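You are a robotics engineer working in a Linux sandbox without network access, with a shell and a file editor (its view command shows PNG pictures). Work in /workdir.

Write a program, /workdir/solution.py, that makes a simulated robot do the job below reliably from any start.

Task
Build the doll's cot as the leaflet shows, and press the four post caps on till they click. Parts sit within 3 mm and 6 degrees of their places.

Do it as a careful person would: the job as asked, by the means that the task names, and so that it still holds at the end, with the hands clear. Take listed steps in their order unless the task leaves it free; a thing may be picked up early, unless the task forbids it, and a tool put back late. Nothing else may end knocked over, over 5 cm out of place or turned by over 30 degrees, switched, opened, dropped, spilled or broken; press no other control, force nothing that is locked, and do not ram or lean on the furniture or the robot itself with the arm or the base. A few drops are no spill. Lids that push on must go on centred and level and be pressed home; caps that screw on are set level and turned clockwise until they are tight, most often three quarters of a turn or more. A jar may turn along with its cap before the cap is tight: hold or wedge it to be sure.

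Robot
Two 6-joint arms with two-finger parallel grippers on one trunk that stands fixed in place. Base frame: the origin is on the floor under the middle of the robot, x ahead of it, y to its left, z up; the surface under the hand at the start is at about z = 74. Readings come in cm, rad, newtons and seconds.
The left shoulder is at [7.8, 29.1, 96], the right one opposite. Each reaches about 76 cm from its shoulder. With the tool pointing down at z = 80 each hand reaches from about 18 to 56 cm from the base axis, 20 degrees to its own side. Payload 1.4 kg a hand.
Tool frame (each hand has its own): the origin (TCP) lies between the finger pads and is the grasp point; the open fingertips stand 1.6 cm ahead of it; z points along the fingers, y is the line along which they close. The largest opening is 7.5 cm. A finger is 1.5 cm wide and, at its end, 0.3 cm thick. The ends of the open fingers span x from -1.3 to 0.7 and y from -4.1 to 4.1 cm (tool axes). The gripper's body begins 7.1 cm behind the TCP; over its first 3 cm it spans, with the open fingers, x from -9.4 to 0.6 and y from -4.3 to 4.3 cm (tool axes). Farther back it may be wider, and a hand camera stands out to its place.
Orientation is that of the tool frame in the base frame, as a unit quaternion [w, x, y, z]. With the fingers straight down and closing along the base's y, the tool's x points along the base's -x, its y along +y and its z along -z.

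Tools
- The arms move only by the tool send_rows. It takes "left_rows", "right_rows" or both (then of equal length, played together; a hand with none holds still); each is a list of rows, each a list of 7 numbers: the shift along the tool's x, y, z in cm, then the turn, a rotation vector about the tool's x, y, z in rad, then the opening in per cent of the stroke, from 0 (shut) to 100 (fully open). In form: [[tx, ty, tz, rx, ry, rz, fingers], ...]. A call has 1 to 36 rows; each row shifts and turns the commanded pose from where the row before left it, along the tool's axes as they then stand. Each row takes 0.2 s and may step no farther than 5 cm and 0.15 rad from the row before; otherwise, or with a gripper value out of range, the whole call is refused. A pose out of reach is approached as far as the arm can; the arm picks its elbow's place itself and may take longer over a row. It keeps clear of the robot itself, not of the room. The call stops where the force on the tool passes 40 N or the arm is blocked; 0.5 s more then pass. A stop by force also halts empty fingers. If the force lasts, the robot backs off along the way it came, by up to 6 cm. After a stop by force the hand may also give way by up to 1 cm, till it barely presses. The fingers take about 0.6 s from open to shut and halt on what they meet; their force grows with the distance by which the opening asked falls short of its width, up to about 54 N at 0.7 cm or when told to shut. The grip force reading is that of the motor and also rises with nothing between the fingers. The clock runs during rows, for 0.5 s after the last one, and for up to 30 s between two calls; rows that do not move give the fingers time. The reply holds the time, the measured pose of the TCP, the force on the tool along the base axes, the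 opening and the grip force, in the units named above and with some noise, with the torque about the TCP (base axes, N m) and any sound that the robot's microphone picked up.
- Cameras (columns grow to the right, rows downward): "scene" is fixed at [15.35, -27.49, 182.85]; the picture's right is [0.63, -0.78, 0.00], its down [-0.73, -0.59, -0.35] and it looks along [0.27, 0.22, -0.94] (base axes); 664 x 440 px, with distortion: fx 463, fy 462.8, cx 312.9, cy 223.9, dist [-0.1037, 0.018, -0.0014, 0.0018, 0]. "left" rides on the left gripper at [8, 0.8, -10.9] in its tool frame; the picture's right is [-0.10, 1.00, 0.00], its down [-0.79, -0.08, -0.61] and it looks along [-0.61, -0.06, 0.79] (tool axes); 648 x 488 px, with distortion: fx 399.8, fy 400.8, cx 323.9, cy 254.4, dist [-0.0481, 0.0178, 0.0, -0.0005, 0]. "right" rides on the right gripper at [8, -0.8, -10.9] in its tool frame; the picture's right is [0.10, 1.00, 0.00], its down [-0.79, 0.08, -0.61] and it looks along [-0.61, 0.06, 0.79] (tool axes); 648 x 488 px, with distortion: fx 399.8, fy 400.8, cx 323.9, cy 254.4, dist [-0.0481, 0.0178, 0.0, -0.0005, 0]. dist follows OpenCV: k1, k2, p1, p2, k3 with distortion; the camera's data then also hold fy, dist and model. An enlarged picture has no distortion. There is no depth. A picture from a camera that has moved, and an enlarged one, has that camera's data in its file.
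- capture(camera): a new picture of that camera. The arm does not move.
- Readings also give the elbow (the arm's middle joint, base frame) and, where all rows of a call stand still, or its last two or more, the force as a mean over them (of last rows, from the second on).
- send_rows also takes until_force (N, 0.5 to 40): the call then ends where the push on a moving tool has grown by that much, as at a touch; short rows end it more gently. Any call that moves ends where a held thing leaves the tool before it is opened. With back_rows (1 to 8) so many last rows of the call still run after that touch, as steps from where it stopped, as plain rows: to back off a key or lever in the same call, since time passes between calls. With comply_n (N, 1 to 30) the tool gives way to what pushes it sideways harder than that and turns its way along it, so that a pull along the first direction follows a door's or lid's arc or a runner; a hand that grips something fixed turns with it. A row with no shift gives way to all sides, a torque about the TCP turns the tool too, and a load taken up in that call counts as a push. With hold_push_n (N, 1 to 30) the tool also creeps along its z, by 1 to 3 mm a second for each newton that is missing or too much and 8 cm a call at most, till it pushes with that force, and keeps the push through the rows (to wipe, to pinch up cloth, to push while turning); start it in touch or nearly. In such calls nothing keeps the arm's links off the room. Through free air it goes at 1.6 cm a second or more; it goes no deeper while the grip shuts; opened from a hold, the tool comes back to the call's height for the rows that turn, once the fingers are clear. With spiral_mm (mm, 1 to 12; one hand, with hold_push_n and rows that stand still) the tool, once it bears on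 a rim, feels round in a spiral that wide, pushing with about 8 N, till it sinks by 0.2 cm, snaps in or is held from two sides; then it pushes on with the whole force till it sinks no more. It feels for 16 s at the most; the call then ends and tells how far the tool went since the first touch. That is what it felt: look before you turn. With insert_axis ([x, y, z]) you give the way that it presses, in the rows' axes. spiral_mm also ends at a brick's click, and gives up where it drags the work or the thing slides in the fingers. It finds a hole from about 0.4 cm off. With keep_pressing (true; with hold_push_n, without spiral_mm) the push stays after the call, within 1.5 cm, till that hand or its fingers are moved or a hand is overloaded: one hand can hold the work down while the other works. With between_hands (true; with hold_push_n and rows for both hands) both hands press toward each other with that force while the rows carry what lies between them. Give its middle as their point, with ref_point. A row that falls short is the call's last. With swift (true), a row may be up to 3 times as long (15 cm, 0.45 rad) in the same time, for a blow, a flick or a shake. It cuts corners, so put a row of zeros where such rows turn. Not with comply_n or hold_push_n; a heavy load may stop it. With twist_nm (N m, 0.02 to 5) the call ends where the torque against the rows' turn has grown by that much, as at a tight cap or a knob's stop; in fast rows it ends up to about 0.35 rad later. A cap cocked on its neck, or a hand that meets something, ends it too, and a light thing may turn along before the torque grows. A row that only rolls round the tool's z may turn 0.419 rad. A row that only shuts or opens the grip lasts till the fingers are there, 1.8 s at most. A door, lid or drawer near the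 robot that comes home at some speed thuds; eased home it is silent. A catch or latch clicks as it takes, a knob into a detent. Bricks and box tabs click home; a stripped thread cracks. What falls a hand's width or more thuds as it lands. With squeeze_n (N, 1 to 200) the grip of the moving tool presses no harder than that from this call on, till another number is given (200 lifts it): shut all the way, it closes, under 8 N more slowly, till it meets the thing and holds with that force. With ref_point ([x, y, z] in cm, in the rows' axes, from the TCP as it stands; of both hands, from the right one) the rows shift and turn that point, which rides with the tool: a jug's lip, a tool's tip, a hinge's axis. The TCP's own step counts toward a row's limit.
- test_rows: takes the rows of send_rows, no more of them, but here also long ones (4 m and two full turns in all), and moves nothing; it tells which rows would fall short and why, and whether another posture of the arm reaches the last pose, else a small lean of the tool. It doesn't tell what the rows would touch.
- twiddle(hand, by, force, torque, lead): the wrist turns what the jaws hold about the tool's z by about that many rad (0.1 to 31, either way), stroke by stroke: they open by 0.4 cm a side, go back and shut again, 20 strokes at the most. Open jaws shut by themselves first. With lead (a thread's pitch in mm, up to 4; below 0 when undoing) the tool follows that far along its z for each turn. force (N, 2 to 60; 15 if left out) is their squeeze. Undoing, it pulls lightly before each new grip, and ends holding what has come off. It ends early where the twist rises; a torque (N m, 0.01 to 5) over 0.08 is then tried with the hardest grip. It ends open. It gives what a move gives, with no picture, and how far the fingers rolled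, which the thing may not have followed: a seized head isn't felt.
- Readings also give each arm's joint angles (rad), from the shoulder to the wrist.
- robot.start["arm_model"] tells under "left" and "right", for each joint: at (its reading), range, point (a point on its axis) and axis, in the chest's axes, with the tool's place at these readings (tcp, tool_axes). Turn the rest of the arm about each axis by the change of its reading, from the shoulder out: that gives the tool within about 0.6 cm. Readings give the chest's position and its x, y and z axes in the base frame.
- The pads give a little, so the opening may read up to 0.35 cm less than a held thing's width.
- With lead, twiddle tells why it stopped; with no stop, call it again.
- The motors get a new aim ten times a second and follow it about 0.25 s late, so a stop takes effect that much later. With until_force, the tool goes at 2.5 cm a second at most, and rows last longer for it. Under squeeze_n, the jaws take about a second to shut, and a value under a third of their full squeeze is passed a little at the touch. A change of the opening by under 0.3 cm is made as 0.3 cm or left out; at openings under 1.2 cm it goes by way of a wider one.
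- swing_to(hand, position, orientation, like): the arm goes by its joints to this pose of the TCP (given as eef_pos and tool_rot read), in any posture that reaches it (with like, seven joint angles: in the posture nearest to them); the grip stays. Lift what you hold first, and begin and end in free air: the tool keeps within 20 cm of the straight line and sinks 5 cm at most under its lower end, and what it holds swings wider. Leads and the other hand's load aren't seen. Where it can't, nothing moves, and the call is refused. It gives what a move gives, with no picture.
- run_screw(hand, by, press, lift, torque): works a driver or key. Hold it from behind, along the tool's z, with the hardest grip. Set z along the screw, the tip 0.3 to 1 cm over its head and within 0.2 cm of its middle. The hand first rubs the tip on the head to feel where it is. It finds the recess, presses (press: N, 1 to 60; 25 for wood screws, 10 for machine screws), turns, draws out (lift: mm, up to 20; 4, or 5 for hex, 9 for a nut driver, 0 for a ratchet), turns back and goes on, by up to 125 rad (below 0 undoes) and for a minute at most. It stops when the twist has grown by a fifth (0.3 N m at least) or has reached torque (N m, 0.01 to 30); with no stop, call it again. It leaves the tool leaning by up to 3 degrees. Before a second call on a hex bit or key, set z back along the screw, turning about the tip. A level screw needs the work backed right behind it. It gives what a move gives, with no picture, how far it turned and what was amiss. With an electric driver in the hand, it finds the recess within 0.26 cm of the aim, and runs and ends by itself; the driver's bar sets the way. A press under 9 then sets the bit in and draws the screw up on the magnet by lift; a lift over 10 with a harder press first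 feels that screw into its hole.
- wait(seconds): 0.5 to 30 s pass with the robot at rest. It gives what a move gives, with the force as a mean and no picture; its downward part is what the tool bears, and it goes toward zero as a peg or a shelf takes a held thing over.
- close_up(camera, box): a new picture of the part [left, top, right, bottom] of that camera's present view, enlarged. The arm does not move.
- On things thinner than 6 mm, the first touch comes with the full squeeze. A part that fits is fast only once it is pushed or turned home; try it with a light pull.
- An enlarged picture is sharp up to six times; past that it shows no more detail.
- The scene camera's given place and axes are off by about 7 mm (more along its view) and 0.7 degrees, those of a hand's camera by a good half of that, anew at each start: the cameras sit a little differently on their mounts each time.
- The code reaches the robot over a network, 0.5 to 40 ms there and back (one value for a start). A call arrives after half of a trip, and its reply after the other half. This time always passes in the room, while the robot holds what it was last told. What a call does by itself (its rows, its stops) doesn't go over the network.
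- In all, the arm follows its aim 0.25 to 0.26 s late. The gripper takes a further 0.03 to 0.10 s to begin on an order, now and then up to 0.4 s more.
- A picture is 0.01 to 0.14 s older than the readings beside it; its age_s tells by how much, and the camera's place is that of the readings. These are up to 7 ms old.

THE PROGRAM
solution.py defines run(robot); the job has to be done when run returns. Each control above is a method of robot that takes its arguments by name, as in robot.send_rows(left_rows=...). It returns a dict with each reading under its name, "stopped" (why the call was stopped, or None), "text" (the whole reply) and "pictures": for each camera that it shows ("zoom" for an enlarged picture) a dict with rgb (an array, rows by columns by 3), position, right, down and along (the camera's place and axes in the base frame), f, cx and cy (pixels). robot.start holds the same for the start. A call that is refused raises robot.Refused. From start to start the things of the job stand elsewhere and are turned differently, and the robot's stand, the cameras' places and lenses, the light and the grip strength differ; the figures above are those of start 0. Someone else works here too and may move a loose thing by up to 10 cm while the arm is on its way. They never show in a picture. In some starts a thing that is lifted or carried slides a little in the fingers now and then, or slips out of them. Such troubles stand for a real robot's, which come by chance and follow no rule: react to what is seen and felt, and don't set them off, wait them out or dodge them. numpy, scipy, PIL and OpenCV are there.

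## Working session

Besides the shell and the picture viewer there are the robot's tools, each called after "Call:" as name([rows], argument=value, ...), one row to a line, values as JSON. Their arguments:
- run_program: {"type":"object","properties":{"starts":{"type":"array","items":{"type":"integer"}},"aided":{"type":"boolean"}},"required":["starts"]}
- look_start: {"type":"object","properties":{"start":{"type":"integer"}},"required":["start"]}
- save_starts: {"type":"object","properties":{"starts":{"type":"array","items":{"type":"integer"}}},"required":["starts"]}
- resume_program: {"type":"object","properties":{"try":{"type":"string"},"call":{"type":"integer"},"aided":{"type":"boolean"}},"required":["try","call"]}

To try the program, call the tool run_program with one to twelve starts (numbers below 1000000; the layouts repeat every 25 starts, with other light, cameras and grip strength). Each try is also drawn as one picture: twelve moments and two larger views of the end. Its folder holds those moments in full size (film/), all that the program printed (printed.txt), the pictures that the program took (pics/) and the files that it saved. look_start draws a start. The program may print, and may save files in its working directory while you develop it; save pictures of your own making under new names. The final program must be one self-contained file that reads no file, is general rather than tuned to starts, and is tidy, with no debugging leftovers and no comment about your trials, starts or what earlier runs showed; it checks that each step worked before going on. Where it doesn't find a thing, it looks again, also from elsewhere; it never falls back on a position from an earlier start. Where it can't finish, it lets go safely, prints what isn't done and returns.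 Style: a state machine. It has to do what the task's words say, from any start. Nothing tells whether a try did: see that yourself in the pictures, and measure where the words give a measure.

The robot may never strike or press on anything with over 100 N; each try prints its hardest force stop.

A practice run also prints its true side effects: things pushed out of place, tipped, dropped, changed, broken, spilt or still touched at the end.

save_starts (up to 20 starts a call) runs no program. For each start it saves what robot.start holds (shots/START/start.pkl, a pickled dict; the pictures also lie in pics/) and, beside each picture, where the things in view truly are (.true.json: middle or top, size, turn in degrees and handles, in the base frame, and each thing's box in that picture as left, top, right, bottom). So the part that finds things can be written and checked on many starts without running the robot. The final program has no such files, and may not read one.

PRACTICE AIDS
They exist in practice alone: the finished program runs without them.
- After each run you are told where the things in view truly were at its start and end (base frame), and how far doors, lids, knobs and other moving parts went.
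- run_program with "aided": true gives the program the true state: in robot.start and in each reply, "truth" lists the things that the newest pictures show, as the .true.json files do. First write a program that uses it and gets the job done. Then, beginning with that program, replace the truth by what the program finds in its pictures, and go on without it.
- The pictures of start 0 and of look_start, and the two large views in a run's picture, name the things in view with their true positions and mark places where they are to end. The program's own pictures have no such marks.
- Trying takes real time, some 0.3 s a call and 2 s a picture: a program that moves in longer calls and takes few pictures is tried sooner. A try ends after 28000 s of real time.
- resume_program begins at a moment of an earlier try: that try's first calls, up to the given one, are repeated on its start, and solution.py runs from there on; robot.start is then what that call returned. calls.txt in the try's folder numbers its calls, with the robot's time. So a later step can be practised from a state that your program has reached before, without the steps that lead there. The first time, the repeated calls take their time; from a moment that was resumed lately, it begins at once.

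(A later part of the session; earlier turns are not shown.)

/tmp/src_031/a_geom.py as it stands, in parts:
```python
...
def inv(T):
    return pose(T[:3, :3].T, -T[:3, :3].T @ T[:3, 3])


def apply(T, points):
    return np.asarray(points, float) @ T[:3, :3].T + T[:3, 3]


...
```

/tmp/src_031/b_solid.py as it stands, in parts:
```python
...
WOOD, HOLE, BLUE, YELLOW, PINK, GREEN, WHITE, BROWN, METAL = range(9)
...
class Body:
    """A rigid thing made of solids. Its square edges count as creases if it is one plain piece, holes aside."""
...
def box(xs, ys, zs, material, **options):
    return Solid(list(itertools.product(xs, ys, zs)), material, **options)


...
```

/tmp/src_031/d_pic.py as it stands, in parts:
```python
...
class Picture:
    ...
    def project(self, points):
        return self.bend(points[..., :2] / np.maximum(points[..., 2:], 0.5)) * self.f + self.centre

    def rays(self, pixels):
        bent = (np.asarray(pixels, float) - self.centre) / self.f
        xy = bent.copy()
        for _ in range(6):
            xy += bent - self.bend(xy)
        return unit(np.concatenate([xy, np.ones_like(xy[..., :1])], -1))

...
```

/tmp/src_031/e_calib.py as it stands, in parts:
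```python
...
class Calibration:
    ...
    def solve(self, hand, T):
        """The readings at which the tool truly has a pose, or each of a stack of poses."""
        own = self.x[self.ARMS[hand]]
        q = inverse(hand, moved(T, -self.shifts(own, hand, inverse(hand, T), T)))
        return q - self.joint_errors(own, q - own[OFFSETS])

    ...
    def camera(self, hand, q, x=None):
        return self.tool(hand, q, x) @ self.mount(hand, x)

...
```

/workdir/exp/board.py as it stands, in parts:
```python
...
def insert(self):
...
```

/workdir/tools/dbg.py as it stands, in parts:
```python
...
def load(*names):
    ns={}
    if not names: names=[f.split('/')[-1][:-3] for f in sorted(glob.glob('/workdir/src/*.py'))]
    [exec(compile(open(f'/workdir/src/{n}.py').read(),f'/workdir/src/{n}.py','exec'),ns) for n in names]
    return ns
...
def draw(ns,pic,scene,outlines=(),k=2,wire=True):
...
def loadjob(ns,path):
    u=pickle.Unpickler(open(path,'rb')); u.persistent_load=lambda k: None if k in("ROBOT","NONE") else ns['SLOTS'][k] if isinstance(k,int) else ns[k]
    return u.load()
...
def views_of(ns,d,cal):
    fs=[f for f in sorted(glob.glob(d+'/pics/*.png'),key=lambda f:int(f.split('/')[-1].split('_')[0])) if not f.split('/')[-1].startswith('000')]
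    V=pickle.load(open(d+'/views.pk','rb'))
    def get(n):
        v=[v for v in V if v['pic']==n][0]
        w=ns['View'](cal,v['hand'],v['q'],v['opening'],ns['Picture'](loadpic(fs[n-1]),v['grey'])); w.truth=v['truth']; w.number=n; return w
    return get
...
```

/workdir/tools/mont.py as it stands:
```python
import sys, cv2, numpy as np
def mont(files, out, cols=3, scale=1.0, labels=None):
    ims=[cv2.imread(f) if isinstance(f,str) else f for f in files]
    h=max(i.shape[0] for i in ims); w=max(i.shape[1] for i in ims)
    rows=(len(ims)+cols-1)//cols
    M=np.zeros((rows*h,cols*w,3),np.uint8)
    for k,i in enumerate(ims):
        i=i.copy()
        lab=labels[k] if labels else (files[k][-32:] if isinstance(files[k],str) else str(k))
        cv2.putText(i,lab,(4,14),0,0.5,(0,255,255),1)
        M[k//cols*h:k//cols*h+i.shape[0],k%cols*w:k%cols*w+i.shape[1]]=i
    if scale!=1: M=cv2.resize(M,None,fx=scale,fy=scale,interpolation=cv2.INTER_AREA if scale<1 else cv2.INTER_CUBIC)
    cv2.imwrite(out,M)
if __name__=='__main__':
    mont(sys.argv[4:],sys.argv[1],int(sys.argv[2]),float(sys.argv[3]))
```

View /tmp/m.png

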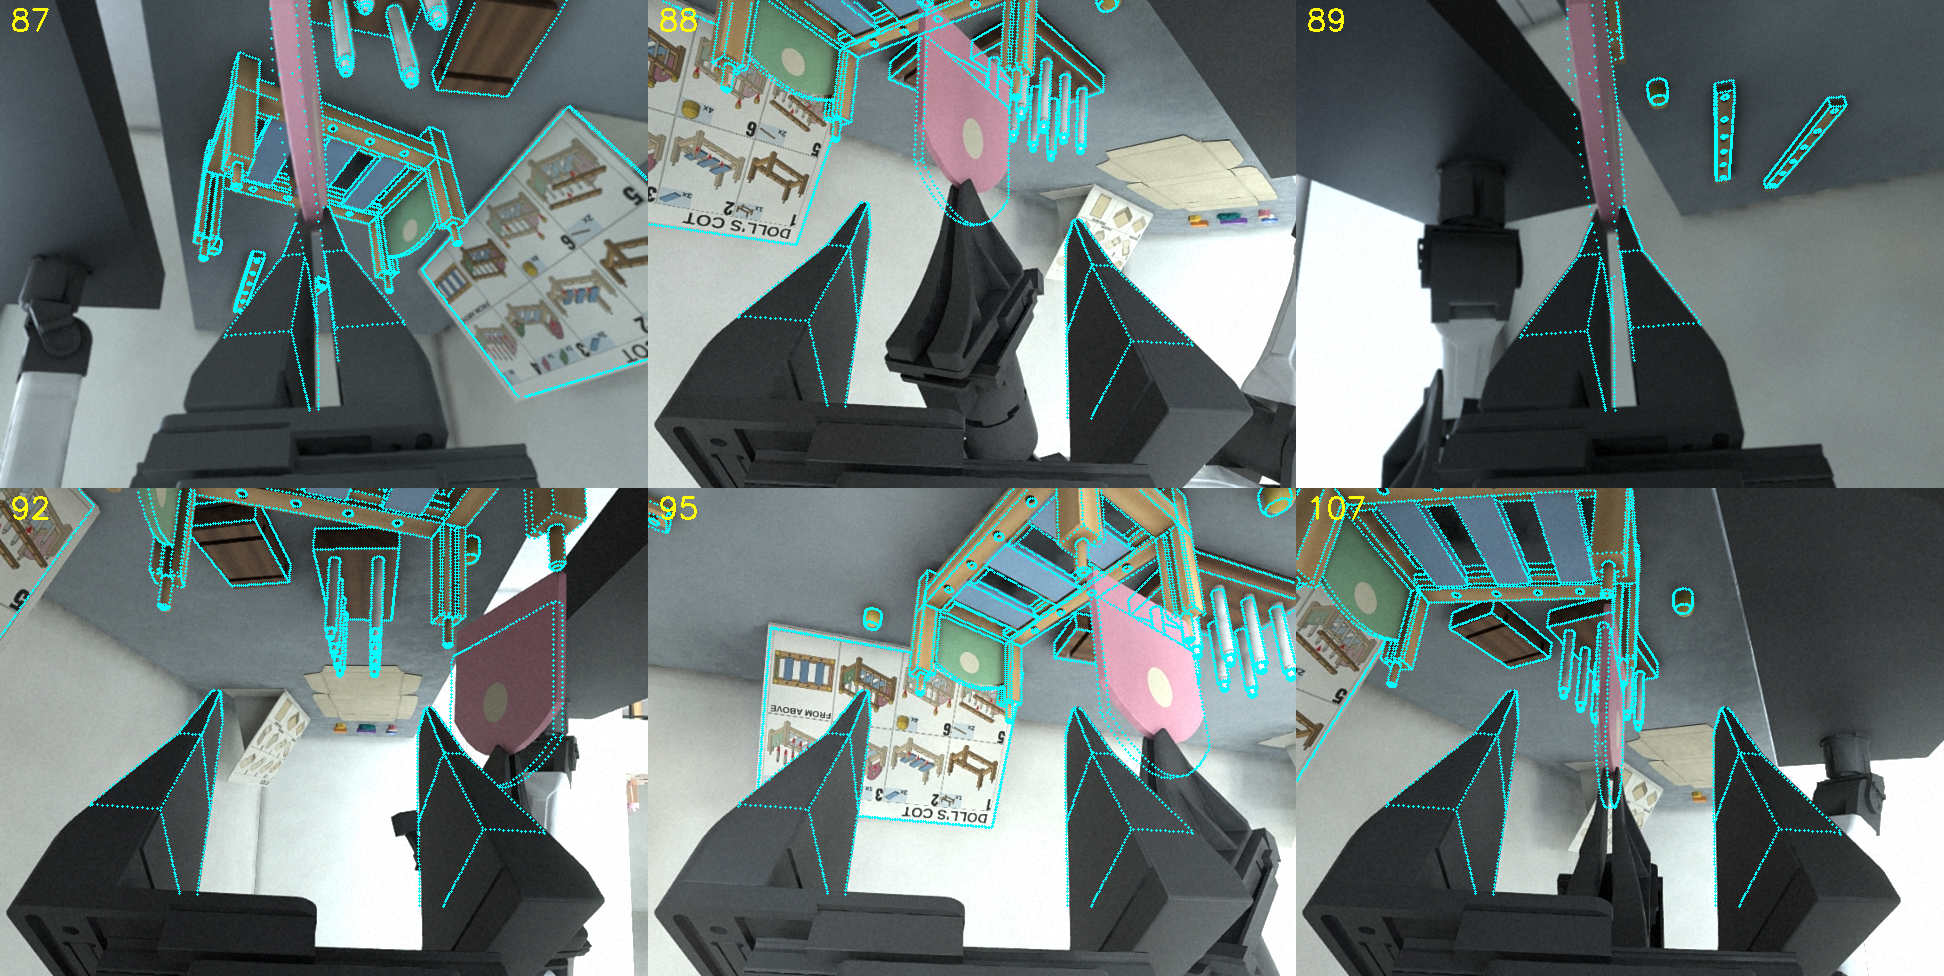

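```bash
cd /workdir; cat src/e_calib.py; sed -n 150,245p src/d_pic.py; cat tools/devwrap.py | head -120
```

```text
# ---------------------------------------------------------------- calibration

OFFSETS, SAGS, PLAYS, MOUNTING = slice(0, 6), slice(6, 9), slice(9, 15), slice(15, 21)
BASE, SKEW, STRETCH = slice(21, 24), slice(24, 27), 27
PLAY_SPREAD = np.array([0.0025, 0.0013, 0.0013, 0.0015, 0.0015, 0.0015])
ARM_SPREAD = np.r_[0.012, 0.01, 0.012, 0.06, 0.04, 0.05, [0.005] * 3, PLAY_SPREAD, 0.25, 0.25, 0.45, [0.005] * 3,
                   1.3, 0.5, 0.4, [0.25] * 3, 0.2]


class Calibration:
    """A Kalman filter for how the hands and their cameras truly lie, where the frame stands and how a part is held.

    Each arm has joint offsets, sag under its weight, play that lasts till a joint moves, its camera's seat,
    a shift of its base, a shift that turns with the shoulder, and a change of the tool's length.
    """

    ARMS, FRAME, HELD = {"left": slice(0, 28), "right": slice(28, 56)}, slice(56, 59), slice(59, 65)

    def __init__(self):
        self.x, self.P = np.zeros(65), np.diag(np.r_[ARM_SPREAD, ARM_SPREAD, np.ones(9)] ** 2)
        self.posture, self.gripped = {hand: np.zeros(6) for hand in SIDE}, np.eye(4)
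        for hand in SIDE:
            own = self.x[self.ARMS[hand]]
            own[SAGS], own[SKEW], own[STRETCH] = 0.007, (-0.35, 0.2 * SIDE[hand], 0), -0.25

    @staticmethod
    def joint_errors(own, q):
        slopes = np.cumsum(q[..., 1:4], -1) - [0, FOREARM_KINK, 0]
        levers = np.cumsum((np.sin(slopes) * [UPPER_ARM, FOREARM, 15.0])[..., ::-1], -1)[..., ::-1] / 30
        errors = np.zeros_like(q) + own[OFFSETS] + own[PLAYS]
        errors[..., 1:4] += own[SAGS] * levers
        return errors

    @staticmethod
    def shifts(own, hand, q, T):
        return own[BASE] + hinge(2, SIDE[hand] * q[..., 0])[..., :3, :3] @ own[SKEW] + own[STRETCH] * T[..., :3, 2]

    def tool(self, hand, q, x=None):
        """The tool's true pose for readings, or for a stack of them."""
        own = (self.x if x is None else x)[self.ARMS[hand]]
        T = forward(hand, q + self.joint_errors(own, q))
        return moved(T, self.shifts(own, hand, q, T))

    def solve(self, hand, T):
        """The readings at which the tool truly has a pose, or each of a stack of poses."""
        own = self.x[self.ARMS[hand]]
        q = inverse(hand, moved(T, -self.shifts(own, hand, inverse(hand, T), T)))
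        return q - self.joint_errors(own, q - own[OFFSETS])

    def mount(self, hand, x=None):
        return MOUNT[hand] @ from_vec((self.x if x is None else x)[self.ARMS[hand]][MOUNTING])

    def camera(self, hand, q, x=None):
        return self.tool(hand, q, x) @ self.mount(hand, x)

    def frame(self, x=None):
        at_x, at_y, yaw = (self.x if x is None else x)[self.FRAME]
        return flat(at_x, at_y, TABLE, yaw)

    def held(self, x=None):
        """The held part's pose in its tool's axes."""
        return from_vec((self.x if x is None else x)[self.HELD]) @ self.gripped

    def doubt(self, states, spread):
        self.P[states, states] += np.diag(spread) ** 2

    def restart(self, states, values, spread):
        """Forgets what was known about some states."""
        self.x[states] = values
        self.P[states, :] = self.P[:, states] = 0
        self.doubt(states, spread)

    def put_frame(self, T, spread):
        self.restart(self.FRAME, (T[0, 3], T[1, 3], yaw_of(T)), spread)

    def put_held(self, place, spread):
        self.gripped = place
        self.restart(self.HELD, 0, spread)

    def renew_play(self, hand, q):
        kept = np.ones(len(self.x))
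        plays = np.arange(len(self.x))[self.ARMS[hand]][PLAYS]
        kept[plays] = np.exp(-abs(q - self.posture[hand]) / 0.006)
        self.x, self.P = self.x * kept, self.P * np.outer(kept, kept)
        self.P[plays, plays] += (1 - kept[plays] ** 2) * PLAY_SPREAD ** 2
        self.posture[hand] = q

    def slope(self, seen_at, x):
        """How the pose `seen_at(x)` changes with the state, in its own axes."""
        back = inv(seen_at(x))
        changes = [back @ seen_at(x + 1e-5 * e) for e in np.eye(len(x))]
        return np.array([(*D[:3, 3], D[2, 1], D[0, 2], D[1, 0]) for D in changes]).T / 1e-5

    def fit(self, picture, seen_at, scene_at, floor, reaches, first=None, tracked=1):
        """Fits a pose before the camera that the state predicts, as freely as the state's doubt allows.

        `floor` is what no picture can tell: a shift, a turn, and a share of the distance from the camera.
        """
        expected, H = seen_at(self.x), self.slope(seen_at, self.x)
        farther = floor[2] * np.r_[inv(expected)[:3, 3], 0, 0, 0]
        floor = np.diag(np.repeat(floor[:2], 3) ** 2) + np.outer(farther, farther)
        root = np.linalg.cholesky(H @ self.P @ H.T + floor)
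        start = None if first is None else np.linalg.solve(root, to_vec(inv(expected) @ first))
        fit = Fit(picture, lambda u: scene_at(expected @ from_vec(root @ u)), np.ones(6), reaches, tracked, start)
        fit.pose, fit.seen_at, fit.floor = expected @ from_vec(root @ fit.x), seen_at, floor
        fit.doubt = root @ np.linalg.inv(fit.info) @ root.T
        return fit

    def learn(self, fit):
        x = self.x
        for _ in range(2):
            H = self.slope(fit.seen_at, x)
            S = H @ self.P @ H.T + fit.floor
            gain = self.P @ H.T @ np.linalg.inv(S)
            x = self.x + gain @ (to_vec(inv(fit.seen_at(x)) @ fit.pose) + H @ (x - self.x))
        self.x, self.P = x, self.P - gain @ (S - fit.doubt) @ gain.T
        self.P = (self.P + self.P.T) / 2

    def learn_touch(self, gap_at, spread):
        """Learns that a gap, which `gap_at(x)` works out from the state, is closed."""
        gap = gap_at(self.x)
        H = np.array([gap_at(self.x + 1e-5 * e) - gap for e in np.eye(len(self.x))]) / 1e-5
        gain = self.P @ H / (H @ self.P @ H + spread ** 2)
        self.x, self.P = self.x - gain * gap, self.P - np.outer(gain, H @ self.P)
            like[self.materials == material] = self.picture.likeness(material, rgb[self.materials == material])
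        like, logs = (ndimage.gaussian_filter1d(v, 1.0, axis=1) for v in (like, np.log(np.maximum(rgb, 0) + 20)))
        drop = (like[:, 6:-12] - like[:, 12:-6]) * ~self.faint[:, None]
        sharp = np.linalg.norm(1.5 * (logs[:, 6:-12] - logs[:, 12:-6]) - 0.5 * (logs[:, :-18] - logs[:, 18:]), axis=2)
        usable = self.picture.inside(at[:, 9:-9], 2)
        nearness = np.exp(-0.5 * (offsets[9:-9] / (reach + 1)) ** 2)
        strength = (np.tanh(drop) + 0.4 * np.tanh(sharp / 0.2)) * usable * nearness
        rows, best = np.arange(len(at)), strength.argmax(1)
        self.coloured = (usable & (drop > 0.3))[rows, best]
        self.found = self.coloured | (usable & (sharp > 0.09) & (drop > -0.3))[rows, best]
        window = rgb[rows[:, None], best[:, None] + np.arange(2, 17)]
        contrast = unit(window[:, 1:4].mean(1) - window[:, -4:-1].mean(1))
        slope = np.maximum(-np.diff(np.einsum("nkc,nc->nk", window, contrast), axis=1), 0)
        places, middle = np.arange(-6.5, 7) * step, np.zeros(len(best))
        for _ in range(3):
            weight = slope ** 2 * np.exp(-0.5 * ((places - middle[:, None]) / 1.3) ** 2) + 1e-9
            middle = weight @ places / weight.sum(1)
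        self.targets = self.pixels + (offsets[best + 9] + middle)[:, None] * self.across
        return self

    def misses(self, T):
        """How far the found edges lie from the outline at this pose; one is what blur and rounded edges explain."""
        return ((self.picture.project(apply(T, self.points)) - self.targets) * self.across).sum(1) / self.blur


def joined(outlines, name):
    return np.concatenate([getattr(outline, name) for outline in outlines])


class Fit:
    """Moves the first bodies of `scene_of(x)` till their outlines lie on the picture's edges.

    x is drawn to zero with the spreads `sigma`; `reaches` are the search widths in turn. `share` is the part of
    the outlines that the picture confirms, `colour` the part that has the right colour too, and `support` the
    share for the way of moving that is confirmed least.
    """

    def __init__(self, picture, scene_of, sigma, reaches=(12, 6, 3, 2), tracked=1, start=None):
        sigma = np.asarray(sigma, float)
        self.x = np.zeros(len(sigma)) if start is None else start
        held = np.diag(sigma ** -2.0)
        for reach in reaches:
            scene = scene_of(self.x)
            self.outlines = [Outline(picture, scene, i).search(reach) for i in range(tracked)]
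            found, coloured, faint = (joined(self.outlines, name) for name in ("found", "coloured", "faint"))
            trust, miss = np.where(coloured, 0.25, 0.1 * found), self.misses(scene)
            changes = [self.misses(scene_of(self.x + 1e-4 * e)) - miss for e in np.diag(sigma)]
            slope = np.array(changes).T / (1e-4 * sigma)
            for scale in (reach / 2, reach / 4, max(reach / 6, 0.5)):
                weight = trust / (1 + (miss / scale) ** 2) ** 2 / max(scale, 1.0) ** 2
                self.info = slope.T @ (slope * weight[:, None]) + held
                self.x = self.x - np.linalg.solve(self.info, slope.T @ (weight * miss) + held @ self.x)
                miss = self.misses(scene_of(self.x))
        self.scene = scene_of(self.x)
        hit = found & (abs(miss) < 1.2)
        due = hit | ~faint
        self.count, self.hits, self.share = due.sum(), hit.sum(), hit.sum() / max(due.sum(), 1)
        self.colour = (hit & coloured).sum() / max((~faint).sum(), 1)
        self.support = linalg.eigh(slope[hit].T @ slope[hit] + held, slope[due].T @ slope[due] + held,
                                   eigvals_only=True)[0]

    def misses(self, scene):
        return np.concatenate([o.misses(scene[o.index][1]) for o in self.outlines])

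    def good(self, count, share=0.5, support=0.2):
        return self.count >= count and self.share >= share and self.colour >= 0.75 * share and self.support >= support


def slide(picture, scene, reach=60, rolls=(0.0,), shrink=2, tracked=1):
    """The turn before the camera that best lays the first bodies' outlines on their colours, and its score."""
    outlines = [Outline(picture, scene, i, most=200) for i in range(tracked)]
    pixels, across, materials, faint = (joined(outlines, name) for name in ("pixels", "across", "materials", "faint"))
    used = np.flatnonzero((materials != HOLE) & ~faint)
    if len(used) < 10:
        return np.eye(4), 0.0
    used = used[np.linspace(0, len(used) - 1, min(len(used), 500 // shrink)).astype(int)]
    pixels, across, materials = pixels[used], across[used], materials[used]
    r = max(int(reach / shrink), 1)
    pad = r + 80 // shrink
    masks = {material: np.pad(picture.mask(material, shrink), pad, mode="edge") for material in set(materials)}
    middle, best = pixels.mean(0), (-np.inf,)

    def patch(material, at):
        return masks[material][at[1] - r:at[1] + r + 1, at[0] - r:at[0] + r + 1]

    for roll in rolls:
        R = turn(z=roll)[:2, :2]
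        turned = middle + (pixels - middle) @ R.T
        inner, outer = (((turned + 0.5 + d * shrink * across @ R.T) // shrink).astype(int) + pad for d in (-1.4, 1.4))
        score = sum(np.minimum(patch(m, i) - patch(m, o), 1) for m, i, o in zip(materials, inner, outer)) / len(used)
        v, u = np.unravel_index(score.argmax(), score.shape)
        if score[v, u] > best[0]:
            best = (float(score[v, u]), roll, middle + shrink * np.array([u - r, v - r]))
    score, roll, reached = best
    was, now = picture.rays(middle), picture.rays(reached)
    return turn(*(now * roll)) @ turn(*np.cross(was, now)), score


# ================================================================ development wrapper
import pickle, time, io, base64, traceback, sys
np.set_printoptions(precision=3, suppress=True, linewidth=200)
LOG = open("log.txt", "w")
CALLS = [0]
PICS = [0]
T0 = time.process_time()


def dbg(*a):
    print(f"[{CALLS[0]} p{PICS[0]} {time.process_time() - T0:.0f}s]", *a, file=LOG, flush=True)


class Spy:
    def __init__(s, robot):
        s.robot, s.start, s.Refused, s.truth, s.trace = robot, robot.start, robot.Refused, {}, []

    def __getattr__(s, name):
        def f(**k):
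            CALLS[0] += 1
            r = getattr(s.robot, name)(**k)
            if r.get("pictures"):
                PICS[0] += 1
                s.last_truth = r.get("truth")
            if r.get("stopped"):
                dbg("STOPPED", r["stopped"])
            t = r.get("text", "")
            if r.get("heard"):
                dbg("HEARD", r["heard"])
            if "sound" in t or "short" in t or "click" in t or "thud" in t:
                dbg("TEXT", [l for l in t.split("\n") if any(w in l for w in ("sound", "short", "click", "thud"))])
            return r
        return f


class Pk(pickle.Pickler):
    def persistent_id(s, o):
        if isinstance(o, Spy):
            return "ROBOT"
        if isinstance(o, Picture) and not s.pictures:
            return "NONE"
        if o is NO_FORCE:
            return "NO_FORCE"
        if isinstance(o, Slot):
            return SLOTS.index(o)
        if isinstance(o, (Kind, type)):
            for k, v in globals().items():
                if v is o and k not in ("Rotation", "ConvexHull", "ROBOT"):
                    return k


def dump(job, name, state, pictures=False):
    with open(name, "wb") as f:
        p = Pk(f); p.pictures = pictures; p.dump((job, state, CALLS[0]))


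def undump(data, robot):
    u = pickle.Unpickler(io.BytesIO(data))
    u.persistent_load = lambda k: robot if k == "ROBOT" else None if k == "NONE" else SLOTS[k] if isinstance(k, int) else globals()[k]
    return u.load()


_look = Sight.look
VIEWS = []
def look(self, arm):
    v = _look(self, arm)
    VIEWS.append(dict(pic=PICS[0], call=CALLS[0], hand=v.hand, q=v.q, opening=v.opening, grey=v.picture.grey, x=self.calibration.x.copy(), P=self.calibration.P.copy(), gripped=self.calibration.gripped, readings={k: v for k, v in self.link.readings.items() if k not in ('pictures', 'truth')}, poses=[None if t.root.place is None else t.pose for t in self.kit], truth=self.link.robot.last_truth))
    v.number = PICS[0]
    return v
Sight.look = look

_sf = Sight.sight_frame
def sight_frame(self, view, wide=False):
    f = _sf(self, view, wide)
    dbg("frame in", view.number, view.hand, f and f"{f.count} {f.share:.2f} {f.colour:.2f} {f.support:.2f} x={norm(f.x):.1f}", self.calibration.x[56:59])
    return f
Sight.sight_frame = sight_frame

def truth_error(sight, part):
    """estimated minus true centre of the part, in the frame's axes"""
    th = sight.link.robot.last_truth or []
    F = [t for t in th if t["name"] == "cot frame"]
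    if not F:
        return None
    yaw = math.radians(F[0]["yaw"]); own = yaw_of(sight.frame.pose)
    T = flat(*F[0]["centre"][:2], 74, own + wrap(yaw - own, math.pi))
    mine = apply(inv(sight.frame.pose) @ part.pose, (0, 0, part.kind.height / 2))
    best = min(th, key=lambda t: norm(apply(inv(T), t["centre"]) - mine) + 9 * (t is F[0]))
    return (mine - apply(inv(T), best["centre"])).round(2), best["tilt"]


def fs(f):
    return f and f"n={f.count} {f.share:.2f} {f.colour:.2f} {f.support:.2f} x={norm(f.x):.1f}"
_sh = Sight.sight_held
def sight_held(self, view, part):
    f = _sh(self, view, part)
    dbg("  held in", view.number, fs(f), self.calibration.x[59:], "ERR", truth_error(self, part))
    return f
Sight.sight_held = sight_held
_sl = Sight.sight_loose
def sight_loose(self, view, root, wide=True):
    f = _sl(self, view, root, wide)
    dbg("  loose", root.kind.name, view.number, fs(f))
    return f
Sight.sight_loose = sight_loose


def run(robot):
    spy = Spy(robot)
    if RESUME:
        job, state, CALLS[0] = undump(base64.b64decode(RESUME), spy)
        state = getattr(job, state)
    else:
        job = Job(spy)
        state = job.survey
    try:
        while state:
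            p = getattr(job, "errand", None)
```

```bash
cd /workdir; cat src/b_solid.py; sed -n 1,149p src/d_pic.py; sed -n 1,60p src/c_parts.py
```

```text
# ---------------------------------------------------------------- solids

WOOD, HOLE, BLUE, YELLOW, PINK, GREEN, WHITE, BROWN, METAL = range(9)
NOTHING = -1


class Solid:
    """A convex piece of one material, with sample points along its edges."""

    def __init__(self, corners, material, drawn=True, pitch=0.3):
        corners = np.asarray(corners, float)
        hull = ConvexHull(corners)
        self.material, self.corners = material, corners[hull.vertices]
        self.planes = np.unique(np.round(hull.equations, 5) + 0.0, axis=0)
        self.middle = (corners.min(0) + corners.max(0)) / 2
        self.radius = np.linalg.norm(corners - self.middle, axis=1).max()
        samples = []
        for face, (simplex, others) in enumerate(zip(hull.simplices, hull.neighbors)):
            for k, other in enumerate(others):
                n0, n1 = hull.equations[face, :3], hull.equations[other, :3]
                if drawn and other > face and n0 @ n1 < 0.99995:
                    a, b = corners[np.delete(simplex, k)]
                    count = max(1, round(norm(b - a) / pitch))
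                    samples += [np.r_[a + (b - a) * (i + 0.5) / count, unit(b - a), n0, n1] for i in range(count)]
        self.samples = np.array(samples).reshape(-1, 12)

    def depth(self, origin, rays):
        """How far each unit ray runs before it meets the solid."""
        slope = rays @ self.planes[:, :3].T
        slope[np.abs(slope) < 1e-9] = 1e-9
        t = -(self.planes[:, :3] @ origin + self.planes[:, 3]) / slope
        enter, leave = np.where(slope < 0, t, 0).max(1), np.where(slope > 0, t, np.inf).min(1)
        return np.where(enter < leave, enter, np.inf)


class Body:
    """A rigid thing made of solids. Its square edges count as creases if it is one plain piece, holes aside."""

    def __init__(self, solids):
        self.solids = solids
        self.samples = np.vstack([s.samples for s in solids])
        self.materials = np.concatenate([np.full(len(s.samples), s.material) for s in solids])
        plain = sum(s.material != HOLE for s in solids) == 1
        self.creases = plain & (self.materials != HOLE) & ((self.samples[:, 6:9] * self.samples[:, 9:]).sum(1) < 0.3)
        self.corners = np.vstack([s.corners for s in solids])
        self.middles, self.radii = np.array([s.middle for s in solids]), np.array([s.radius for s in solids])


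def box(xs, ys, zs, material, **options):
    return Solid(list(itertools.product(xs, ys, zs)), material, **options)


def round_solid(x, y, profile, material, sides=20, **options):
    """An upright solid of revolution from (radius, height) pairs."""
    a = np.arange(sides) * 2 * math.pi / sides
    grow = 2 / (1 + math.cos(math.pi / sides))
    rings = [np.c_[x + r * grow * np.cos(a), y + r * grow * np.sin(a), np.full(sides, z)] for r, z in profile]
    return Solid(np.vstack(rings), material, **options)


def hole(x, y, z, radius):
    return round_solid(x, y, [(radius, z - 0.02), (radius, z + 0.004)], HOLE, sides=14)


def cast(scene, rays):
    """Depth and material of what each ray from the camera meets in a list of (body, pose in the camera)."""
    depth, material = np.full(len(rays), np.inf), np.full(len(rays), NOTHING)
    for body, T in scene:
        origin, local = inv(T)[:3, 3], rays @ T[:3, :3]
        to_middles = body.middles - origin
        passing = (to_middles ** 2).sum(1)[:, None] - (to_middles @ local.T) ** 2 < body.radii[:, None] ** 2
        for k in np.flatnonzero(passing.any(1)):
            near = np.flatnonzero(passing[k])
            found = body.solids[k].depth(origin, local[near])
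            nearer = found < depth[near]
            depth[near[nearer]], material[near[nearer]] = found[nearer], body.solids[k].material
    return depth, material


# ---------------------------------------------------------------- pictures


def ramp(value, zero, one):
    return np.clip((value - zero) / (one - zero), 0, 1)


def chroma(rgb):
    """Warmth (red over blue), greenness and brightness, all logarithmic."""
    r, g, b = np.moveaxis(np.log(np.maximum(rgb, 0) + 6), -1, 0)
    return r - b, g - (r + b) / 2, (r + g + b) / 3


class Picture:
    """A picture with its lens."""

    def __init__(self, data, grey=None):
        self.rgb = np.asarray(data["rgb"], np.float32)
        self.height, self.width = self.rgb.shape[:2]
        self.f = np.array([data["f"], data.get("fy", data["f"])], float)
        self.centre = np.array([data["cx"], data["cy"]], float)
        self.dist = np.asarray(data.get("dist", np.zeros(5)), float)
        self.grey = self.find_grey() if grey is None else grey
        self.masks = {}

    def find_grey(self):
        """The colour cast, taken from the many grey things in view."""
        warm, green, bright = chroma(cv2.resize(self.rgb, None, fx=0.2, fy=0.2, interpolation=cv2.INTER_AREA))
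        grey = np.array([-0.08, 0.02])
        for width in (0.3, 0.15, 0.12):
            near = (abs(warm - grey[0]) < width) & (abs(green - grey[1]) < 0.08) & (bright < 5.4)
            if near.any():
                grey = np.array([np.median(warm[near]), np.median(green[near])])
        return grey

    def bend(self, xy):
        k1, k2, p1, p2, k3 = self.dist
        x, y = xy[..., 0], xy[..., 1]
        r2 = np.minimum(x * x + y * y, 2.0)
        k = 1 + r2 * (k1 + r2 * (k2 + r2 * k3))
        return np.stack([x * k + 2 * p1 * x * y + p2 * (r2 + 2 * x * x),
                         y * k + 2 * p2 * x * y + p1 * (r2 + 2 * y * y)], -1)

    def project(self, points):
        return self.bend(points[..., :2] / np.maximum(points[..., 2:], 0.5)) * self.f + self.centre

    def rays(self, pixels):
        bent = (np.asarray(pixels, float) - self.centre) / self.f
        xy = bent.copy()
        for _ in range(6):
            xy += bent - self.bend(xy)
        return unit(np.concatenate([xy, np.ones_like(xy[..., :1])], -1))

    def inside(self, pixels, margin=0.0):
        return ((pixels >= margin) & (pixels <= [self.width - 1 - margin, self.height - 1 - margin])).all(-1)

    def sample(self, pixels):
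        at = np.asarray(pixels, np.float32)
        return cv2.remap(self.rgb, at[..., 0], at[..., 1], cv2.INTER_CUBIC, borderMode=cv2.BORDER_REPLICATE)

    def likeness(self, material, rgb):
        """Grows by about one from the surroundings to the material."""
        warm, green, bright = chroma(rgb)
        warm, green = warm - self.grey[0], green - self.grey[1]
        if material == WOOD:
            return ramp(warm, 0.12, 0.45) * ramp(green, -0.1, -0.02)
        if material == BROWN:
            return ramp(warm, 0.1, 0.35) * ramp(green, -0.2, -0.12)
        if material == BLUE:
            return ramp(warm, -0.1, -0.27)
        if material == YELLOW:
            return ramp(warm, 0.2, 0.5) * ramp(green - 0.15 * warm, 0.03, 0.09)
        if material == PINK:
            return ramp(green, -0.06, -0.16)
        if material == GREEN:
            return ramp(green - 0.3 * np.maximum(warm, 0), 0.05, 0.14)
        tint = np.minimum(np.hypot(np.maximum(abs(warm) - 0.1, 0), 2 * np.maximum(abs(green) - 0.03, 0)), 0.5)
        if material == WHITE:
            return 1.6 * bright - 2.5 * tint
        if material == METAL:
            return -1.6 * bright - 2.0 * tint
        return -1.2 * bright

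    def mask(self, material, shrink):
        """The likeness of each pixel of a picture that is so many times smaller."""
        if (material, shrink) not in self.masks:
            small = cv2.resize(self.rgb, None, fx=1 / shrink, fy=1 / shrink, interpolation=cv2.INTER_AREA)
            like = self.likeness(material, small).astype(np.float32)
            self.masks[material, shrink] = cv2.GaussianBlur(like, (0, 0), 0.8)
        return self.masks[material, shrink]

    def cover(self, scene, shrink):
        """Which pixels of a picture that is so many times smaller the scene's bodies cover."""
        covered = np.zeros((self.height // shrink, self.width // shrink), np.uint8)
        for body, T in scene:
            for solid in body.solids:
                corners = apply(T, solid.corners)
                if (corners[:, 2] > 1).sum() > 2:
                    pixels = np.clip(self.project(corners[corners[:, 2] > 1]), -3000, 3000) / shrink
                    cv2.fillConvexPoly(covered, cv2.convexHull(pixels.astype(np.int32)), 1)
        return cv2.dilate(covered, np.ones((3, 3), np.uint8)) > 0


class Outline:
    """Points on the visible edges of one body of a scene, and where the picture shows them.

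    They lie on its silhouette and its creases. The `faint` ones have the same material on both sides.
    """

    def __init__(self, picture, scene, index, most=700):
        body, T = scene[index]
        self.picture, self.index = picture, index
        points, normals = apply(T, body.samples[:, :3]), body.samples[:, 6:].reshape(-1, 2, 3) @ T[:3, :3].T
        facing = (np.einsum("nij,nj->ni", normals, points) < 0).sum(1)
        creases = body.creases & (facing == 2)
        pixels = picture.project(points)
        keep = np.flatnonzero(((facing == 1) | creases) & (points[:, 2] > 2) & picture.inside(pixels, 4))
        if len(keep) > 3 * most:
            keep = keep[np.linspace(0, len(keep) - 1, 3 * most).astype(int)]
        points, pixels, creases = points[keep], pixels[keep], creases[keep]
        along = unit(picture.project(points + 0.02 * body.samples[keep, 3:6] @ T[:3, :3].T) - pixels)
        across = along[:, ::-1] * [1, -1]
        outward = picture.project(points + 0.02 * normals[keep].sum(1)) - pixels
        across *= np.where((outward * across).sum(1) < 0, -1, 1)[:, None]
        offsets = -0.3, -2.0 - 2.0 * creases[:, None], 1.0, 3.0 + creases[:, None]
        probes = np.vstack([pixels + d * across for d in offsets])
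        depth, material = (v.reshape(4, -1) for v in cast(scene, picture.rays(probes)))
        own = body.materials[keep]
        seen = (depth[0] > np.linalg.norm(points, axis=1) - 0.9) & (material[:2] == own).all(0)
        alike, behind = material[2:] == own, depth[2:].min(0) - np.minimum(depth[0], 1e3)
        seen &= (behind > -0.9) & np.where(creases, alike.all(0), ~alike.any(0) | (behind > 1.5))
        self.points, self.materials, self.faint = body.samples[keep[seen], :3], own[seen], alike.any(0)[seen]
        self.blur = np.hypot(0.9, 0.025 * picture.f[0] / points[seen, 2])
        self.pixels, self.across = pixels[seen], across[seen]
        self.found, self.coloured, self.targets = np.zeros(seen.sum(), bool), np.zeros(seen.sum(), bool), self.pixels

    def search(self, reach):
        """Looks across each point, up to reach pixels, for where its material ends, else for any sharp edge."""
        if not len(self.points):
            return self
        step, half = 0.5, int(2 * reach) + 9
        offsets = np.arange(-half, half + 1) * step
        at = self.pixels[:, None] + offsets[:, None] * self.across[:, None]
        aside = self.across[:, None, ::-1] * [1, -1]
        rgb = sum(self.picture.sample(at + k * aside) for k in (-1, 0, 1)) / 3
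        like = np.zeros(rgb.shape[:2])
        for material in np.unique(self.materials):


# ---------------------------------------------------------------- the kit

TABLE = 74.0
BOTH = (-1, 1)
POST_X, POST_Y, POST_TOP, PIN_TOP, RAIL_TOP = 11.9, 6.4, 13.5, 16.0, 5.0
HOLES_X = (-6.9, -2.3, 2.3, 6.9)
TENON = 1.2


def block(xs, ys, zs, rounding=0.0):
    """The room that a piece takes: its middle, its half sizes, and a radius round its upright edges."""
    spans = np.array([xs, ys, zs], float)
    return np.r_[spans.mean(1), abs(spans[:, 1] - spans[:, 0]) / 2, rounding]


def column(x, y, zs, radius):
    return block((x, x), (y, y), zs, radius)


class Kind:
    """A sort of thing: how it looks and the room it takes. Its origin is under its middle."""

    def __init__(self, name, material, solids, blocks, symmetry=math.pi):
        self.name, self.material, self.body, self.symmetry = name, material, Body(solids), symmetry
        self.blocks = np.array(blocks)
        self.half = abs(self.body.corners).max(0)[:2]
        self.height = self.body.corners[:, 2].max()


def frame_kind():
    solids, blocks = [], []
    for s in BOTH:
        side, end = ((-10.9, 10.9), (s * 5.3, s * 7.5), (3, RAIL_TOP)), ((s * 10.8, s * 13), (-5.4, 5.4), (3, RAIL_TOP))
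        solids += [box(*side, WOOD), box(*end, WOOD), box((-10.9, 10.9), (s * 4.3, s * 5.3), (3, 3.8), WOOD)]
        blocks += [block(*side), block(*end), block((-10.9, 10.9), (s * 4.3, s * 5.3), (3, 4.5))]
    for sx, sy in itertools.product(BOTH, BOTH):
        x, y, wide = sx * POST_X, sy * POST_Y, (sx * 10.8, sx * 13)
        solids += [box(wide, (sy * 5.3, sy * 7.5), (0, RAIL_TOP), WOOD),
                   box(wide, (sy * 5.83, sy * 7.5), (RAIL_TOP, POST_TOP), WOOD),
                   round_solid(x, y, [(0.4, POST_TOP), (0.4, PIN_TOP - 0.15), (0.25, PIN_TOP)], WOOD)]
        solids += [box((x + k * 0.37, x + k * 1.1), (sy * 5.3, sy * 5.83), (RAIL_TOP, POST_TOP), WOOD) for k in BOTH]
        solids += [box((sx * a, sx * b), (sy * 4.3, sy * 5.3), (3.8, 4.5), WOOD)
                   for a, b in ((1.87, 4.93), (8.67, 10.8))]
        solids += [hole(sx * h, y, RAIL_TOP, 0.4) for h in HOLES_X[2:]]
        blocks += [block(wide, (sy * 5.3, sy * 7.5), (0, POST_TOP)), column(x, y, (POST_TOP, PIN_TOP), 0.4)]
    return Kind("frame", WOOD, solids, blocks)


def board_kind(name, material, side, top):
    def height(y):
        return top - (top - side) * (y / 5.75) ** 2

    outline = [(-5.75, 0), (5.75, 0)] + [(y, height(y)) for y in np.linspace(-5.75, 5.75, 13)]
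    blocks = [block((-0.3, 0.3), (-y, y), (0, height(y - 1.0))) for y in (5.75, 4.4, 2.6)]
    return Kind(name, material, [Solid([(0.3 * s, y, z) for s in BOTH for y, z in outline], material)], blocks)


def plain_kind(name, material, x, y, height, extra=()):
```

```bash
cd /workdir; cat > /tmp/t4.py <<'E'
import sys; sys.path.insert(0,'tools')
from dbg import *
ns=load(); ns['dbg']=lambda *a:None
globals().update({k:v for k,v in ns.items() if not k.startswith('__')})
d='runs/032_start308'
job,_,_=loadjob(ns,f'{d}/state_1054_approach.pk')
get=views_of(ns,d,job.calibration)
obs={241:(184,159),244:(184,208),240:(250,310),238:(333,324),243:(289,328),237:(192,52)}
A=np.zeros((3,3));b=np.zeros(3)
for n,px in obs.items():
    v=get(n); r=v.camera[:3,:3]@v.picture.rays(px); M=np.eye(3)-np.outer(r,r); A+=M; b+=M@v.camera[:3,3]
c=np.linalg.solve(A,b); print(c)
for n,px in obs.items():
    v=get(n); print(n,v.picture.project(apply(inv(v.camera),c)).round(),px, v.camera[:3,3].round())
B=Body([box((-5,c[0]),(c[1],-c[1]),(c[2]-1.5,c[2]),METAL)])
ims=[]
for n in (229,230,237,238,239,241):
    v=get(n)
    im=draw(ns,v.picture,[(B,inv(v.camera))],k=1); cv2.putText(im,str(n),(10,30),0,1,(0,255,255),2); ims.append(im)
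cv2.imwrite('/tmp/m.png',np.vstack([np.hstack(ims[i:i+3]) for i in (0,3)]))
E
python3 /tmp/t4.py
```

```text
[ 16.036 -43.245  85.992]
241 [184. 160.] (184, 159) [ 16. -37. 106.]
244 [183. 208.] (184, 208) [ 16. -36. 106.]
240 [252. 311.] (250, 310) [ 17. -34. 106.]
238 [329. 320.] (333, 324) [ 15. -39. 106.]
243 [288. 326.] (289, 328) [ 17. -34. 106.]
237 [188.  50.] (192, 52) [ 21. -34. 106.]
```

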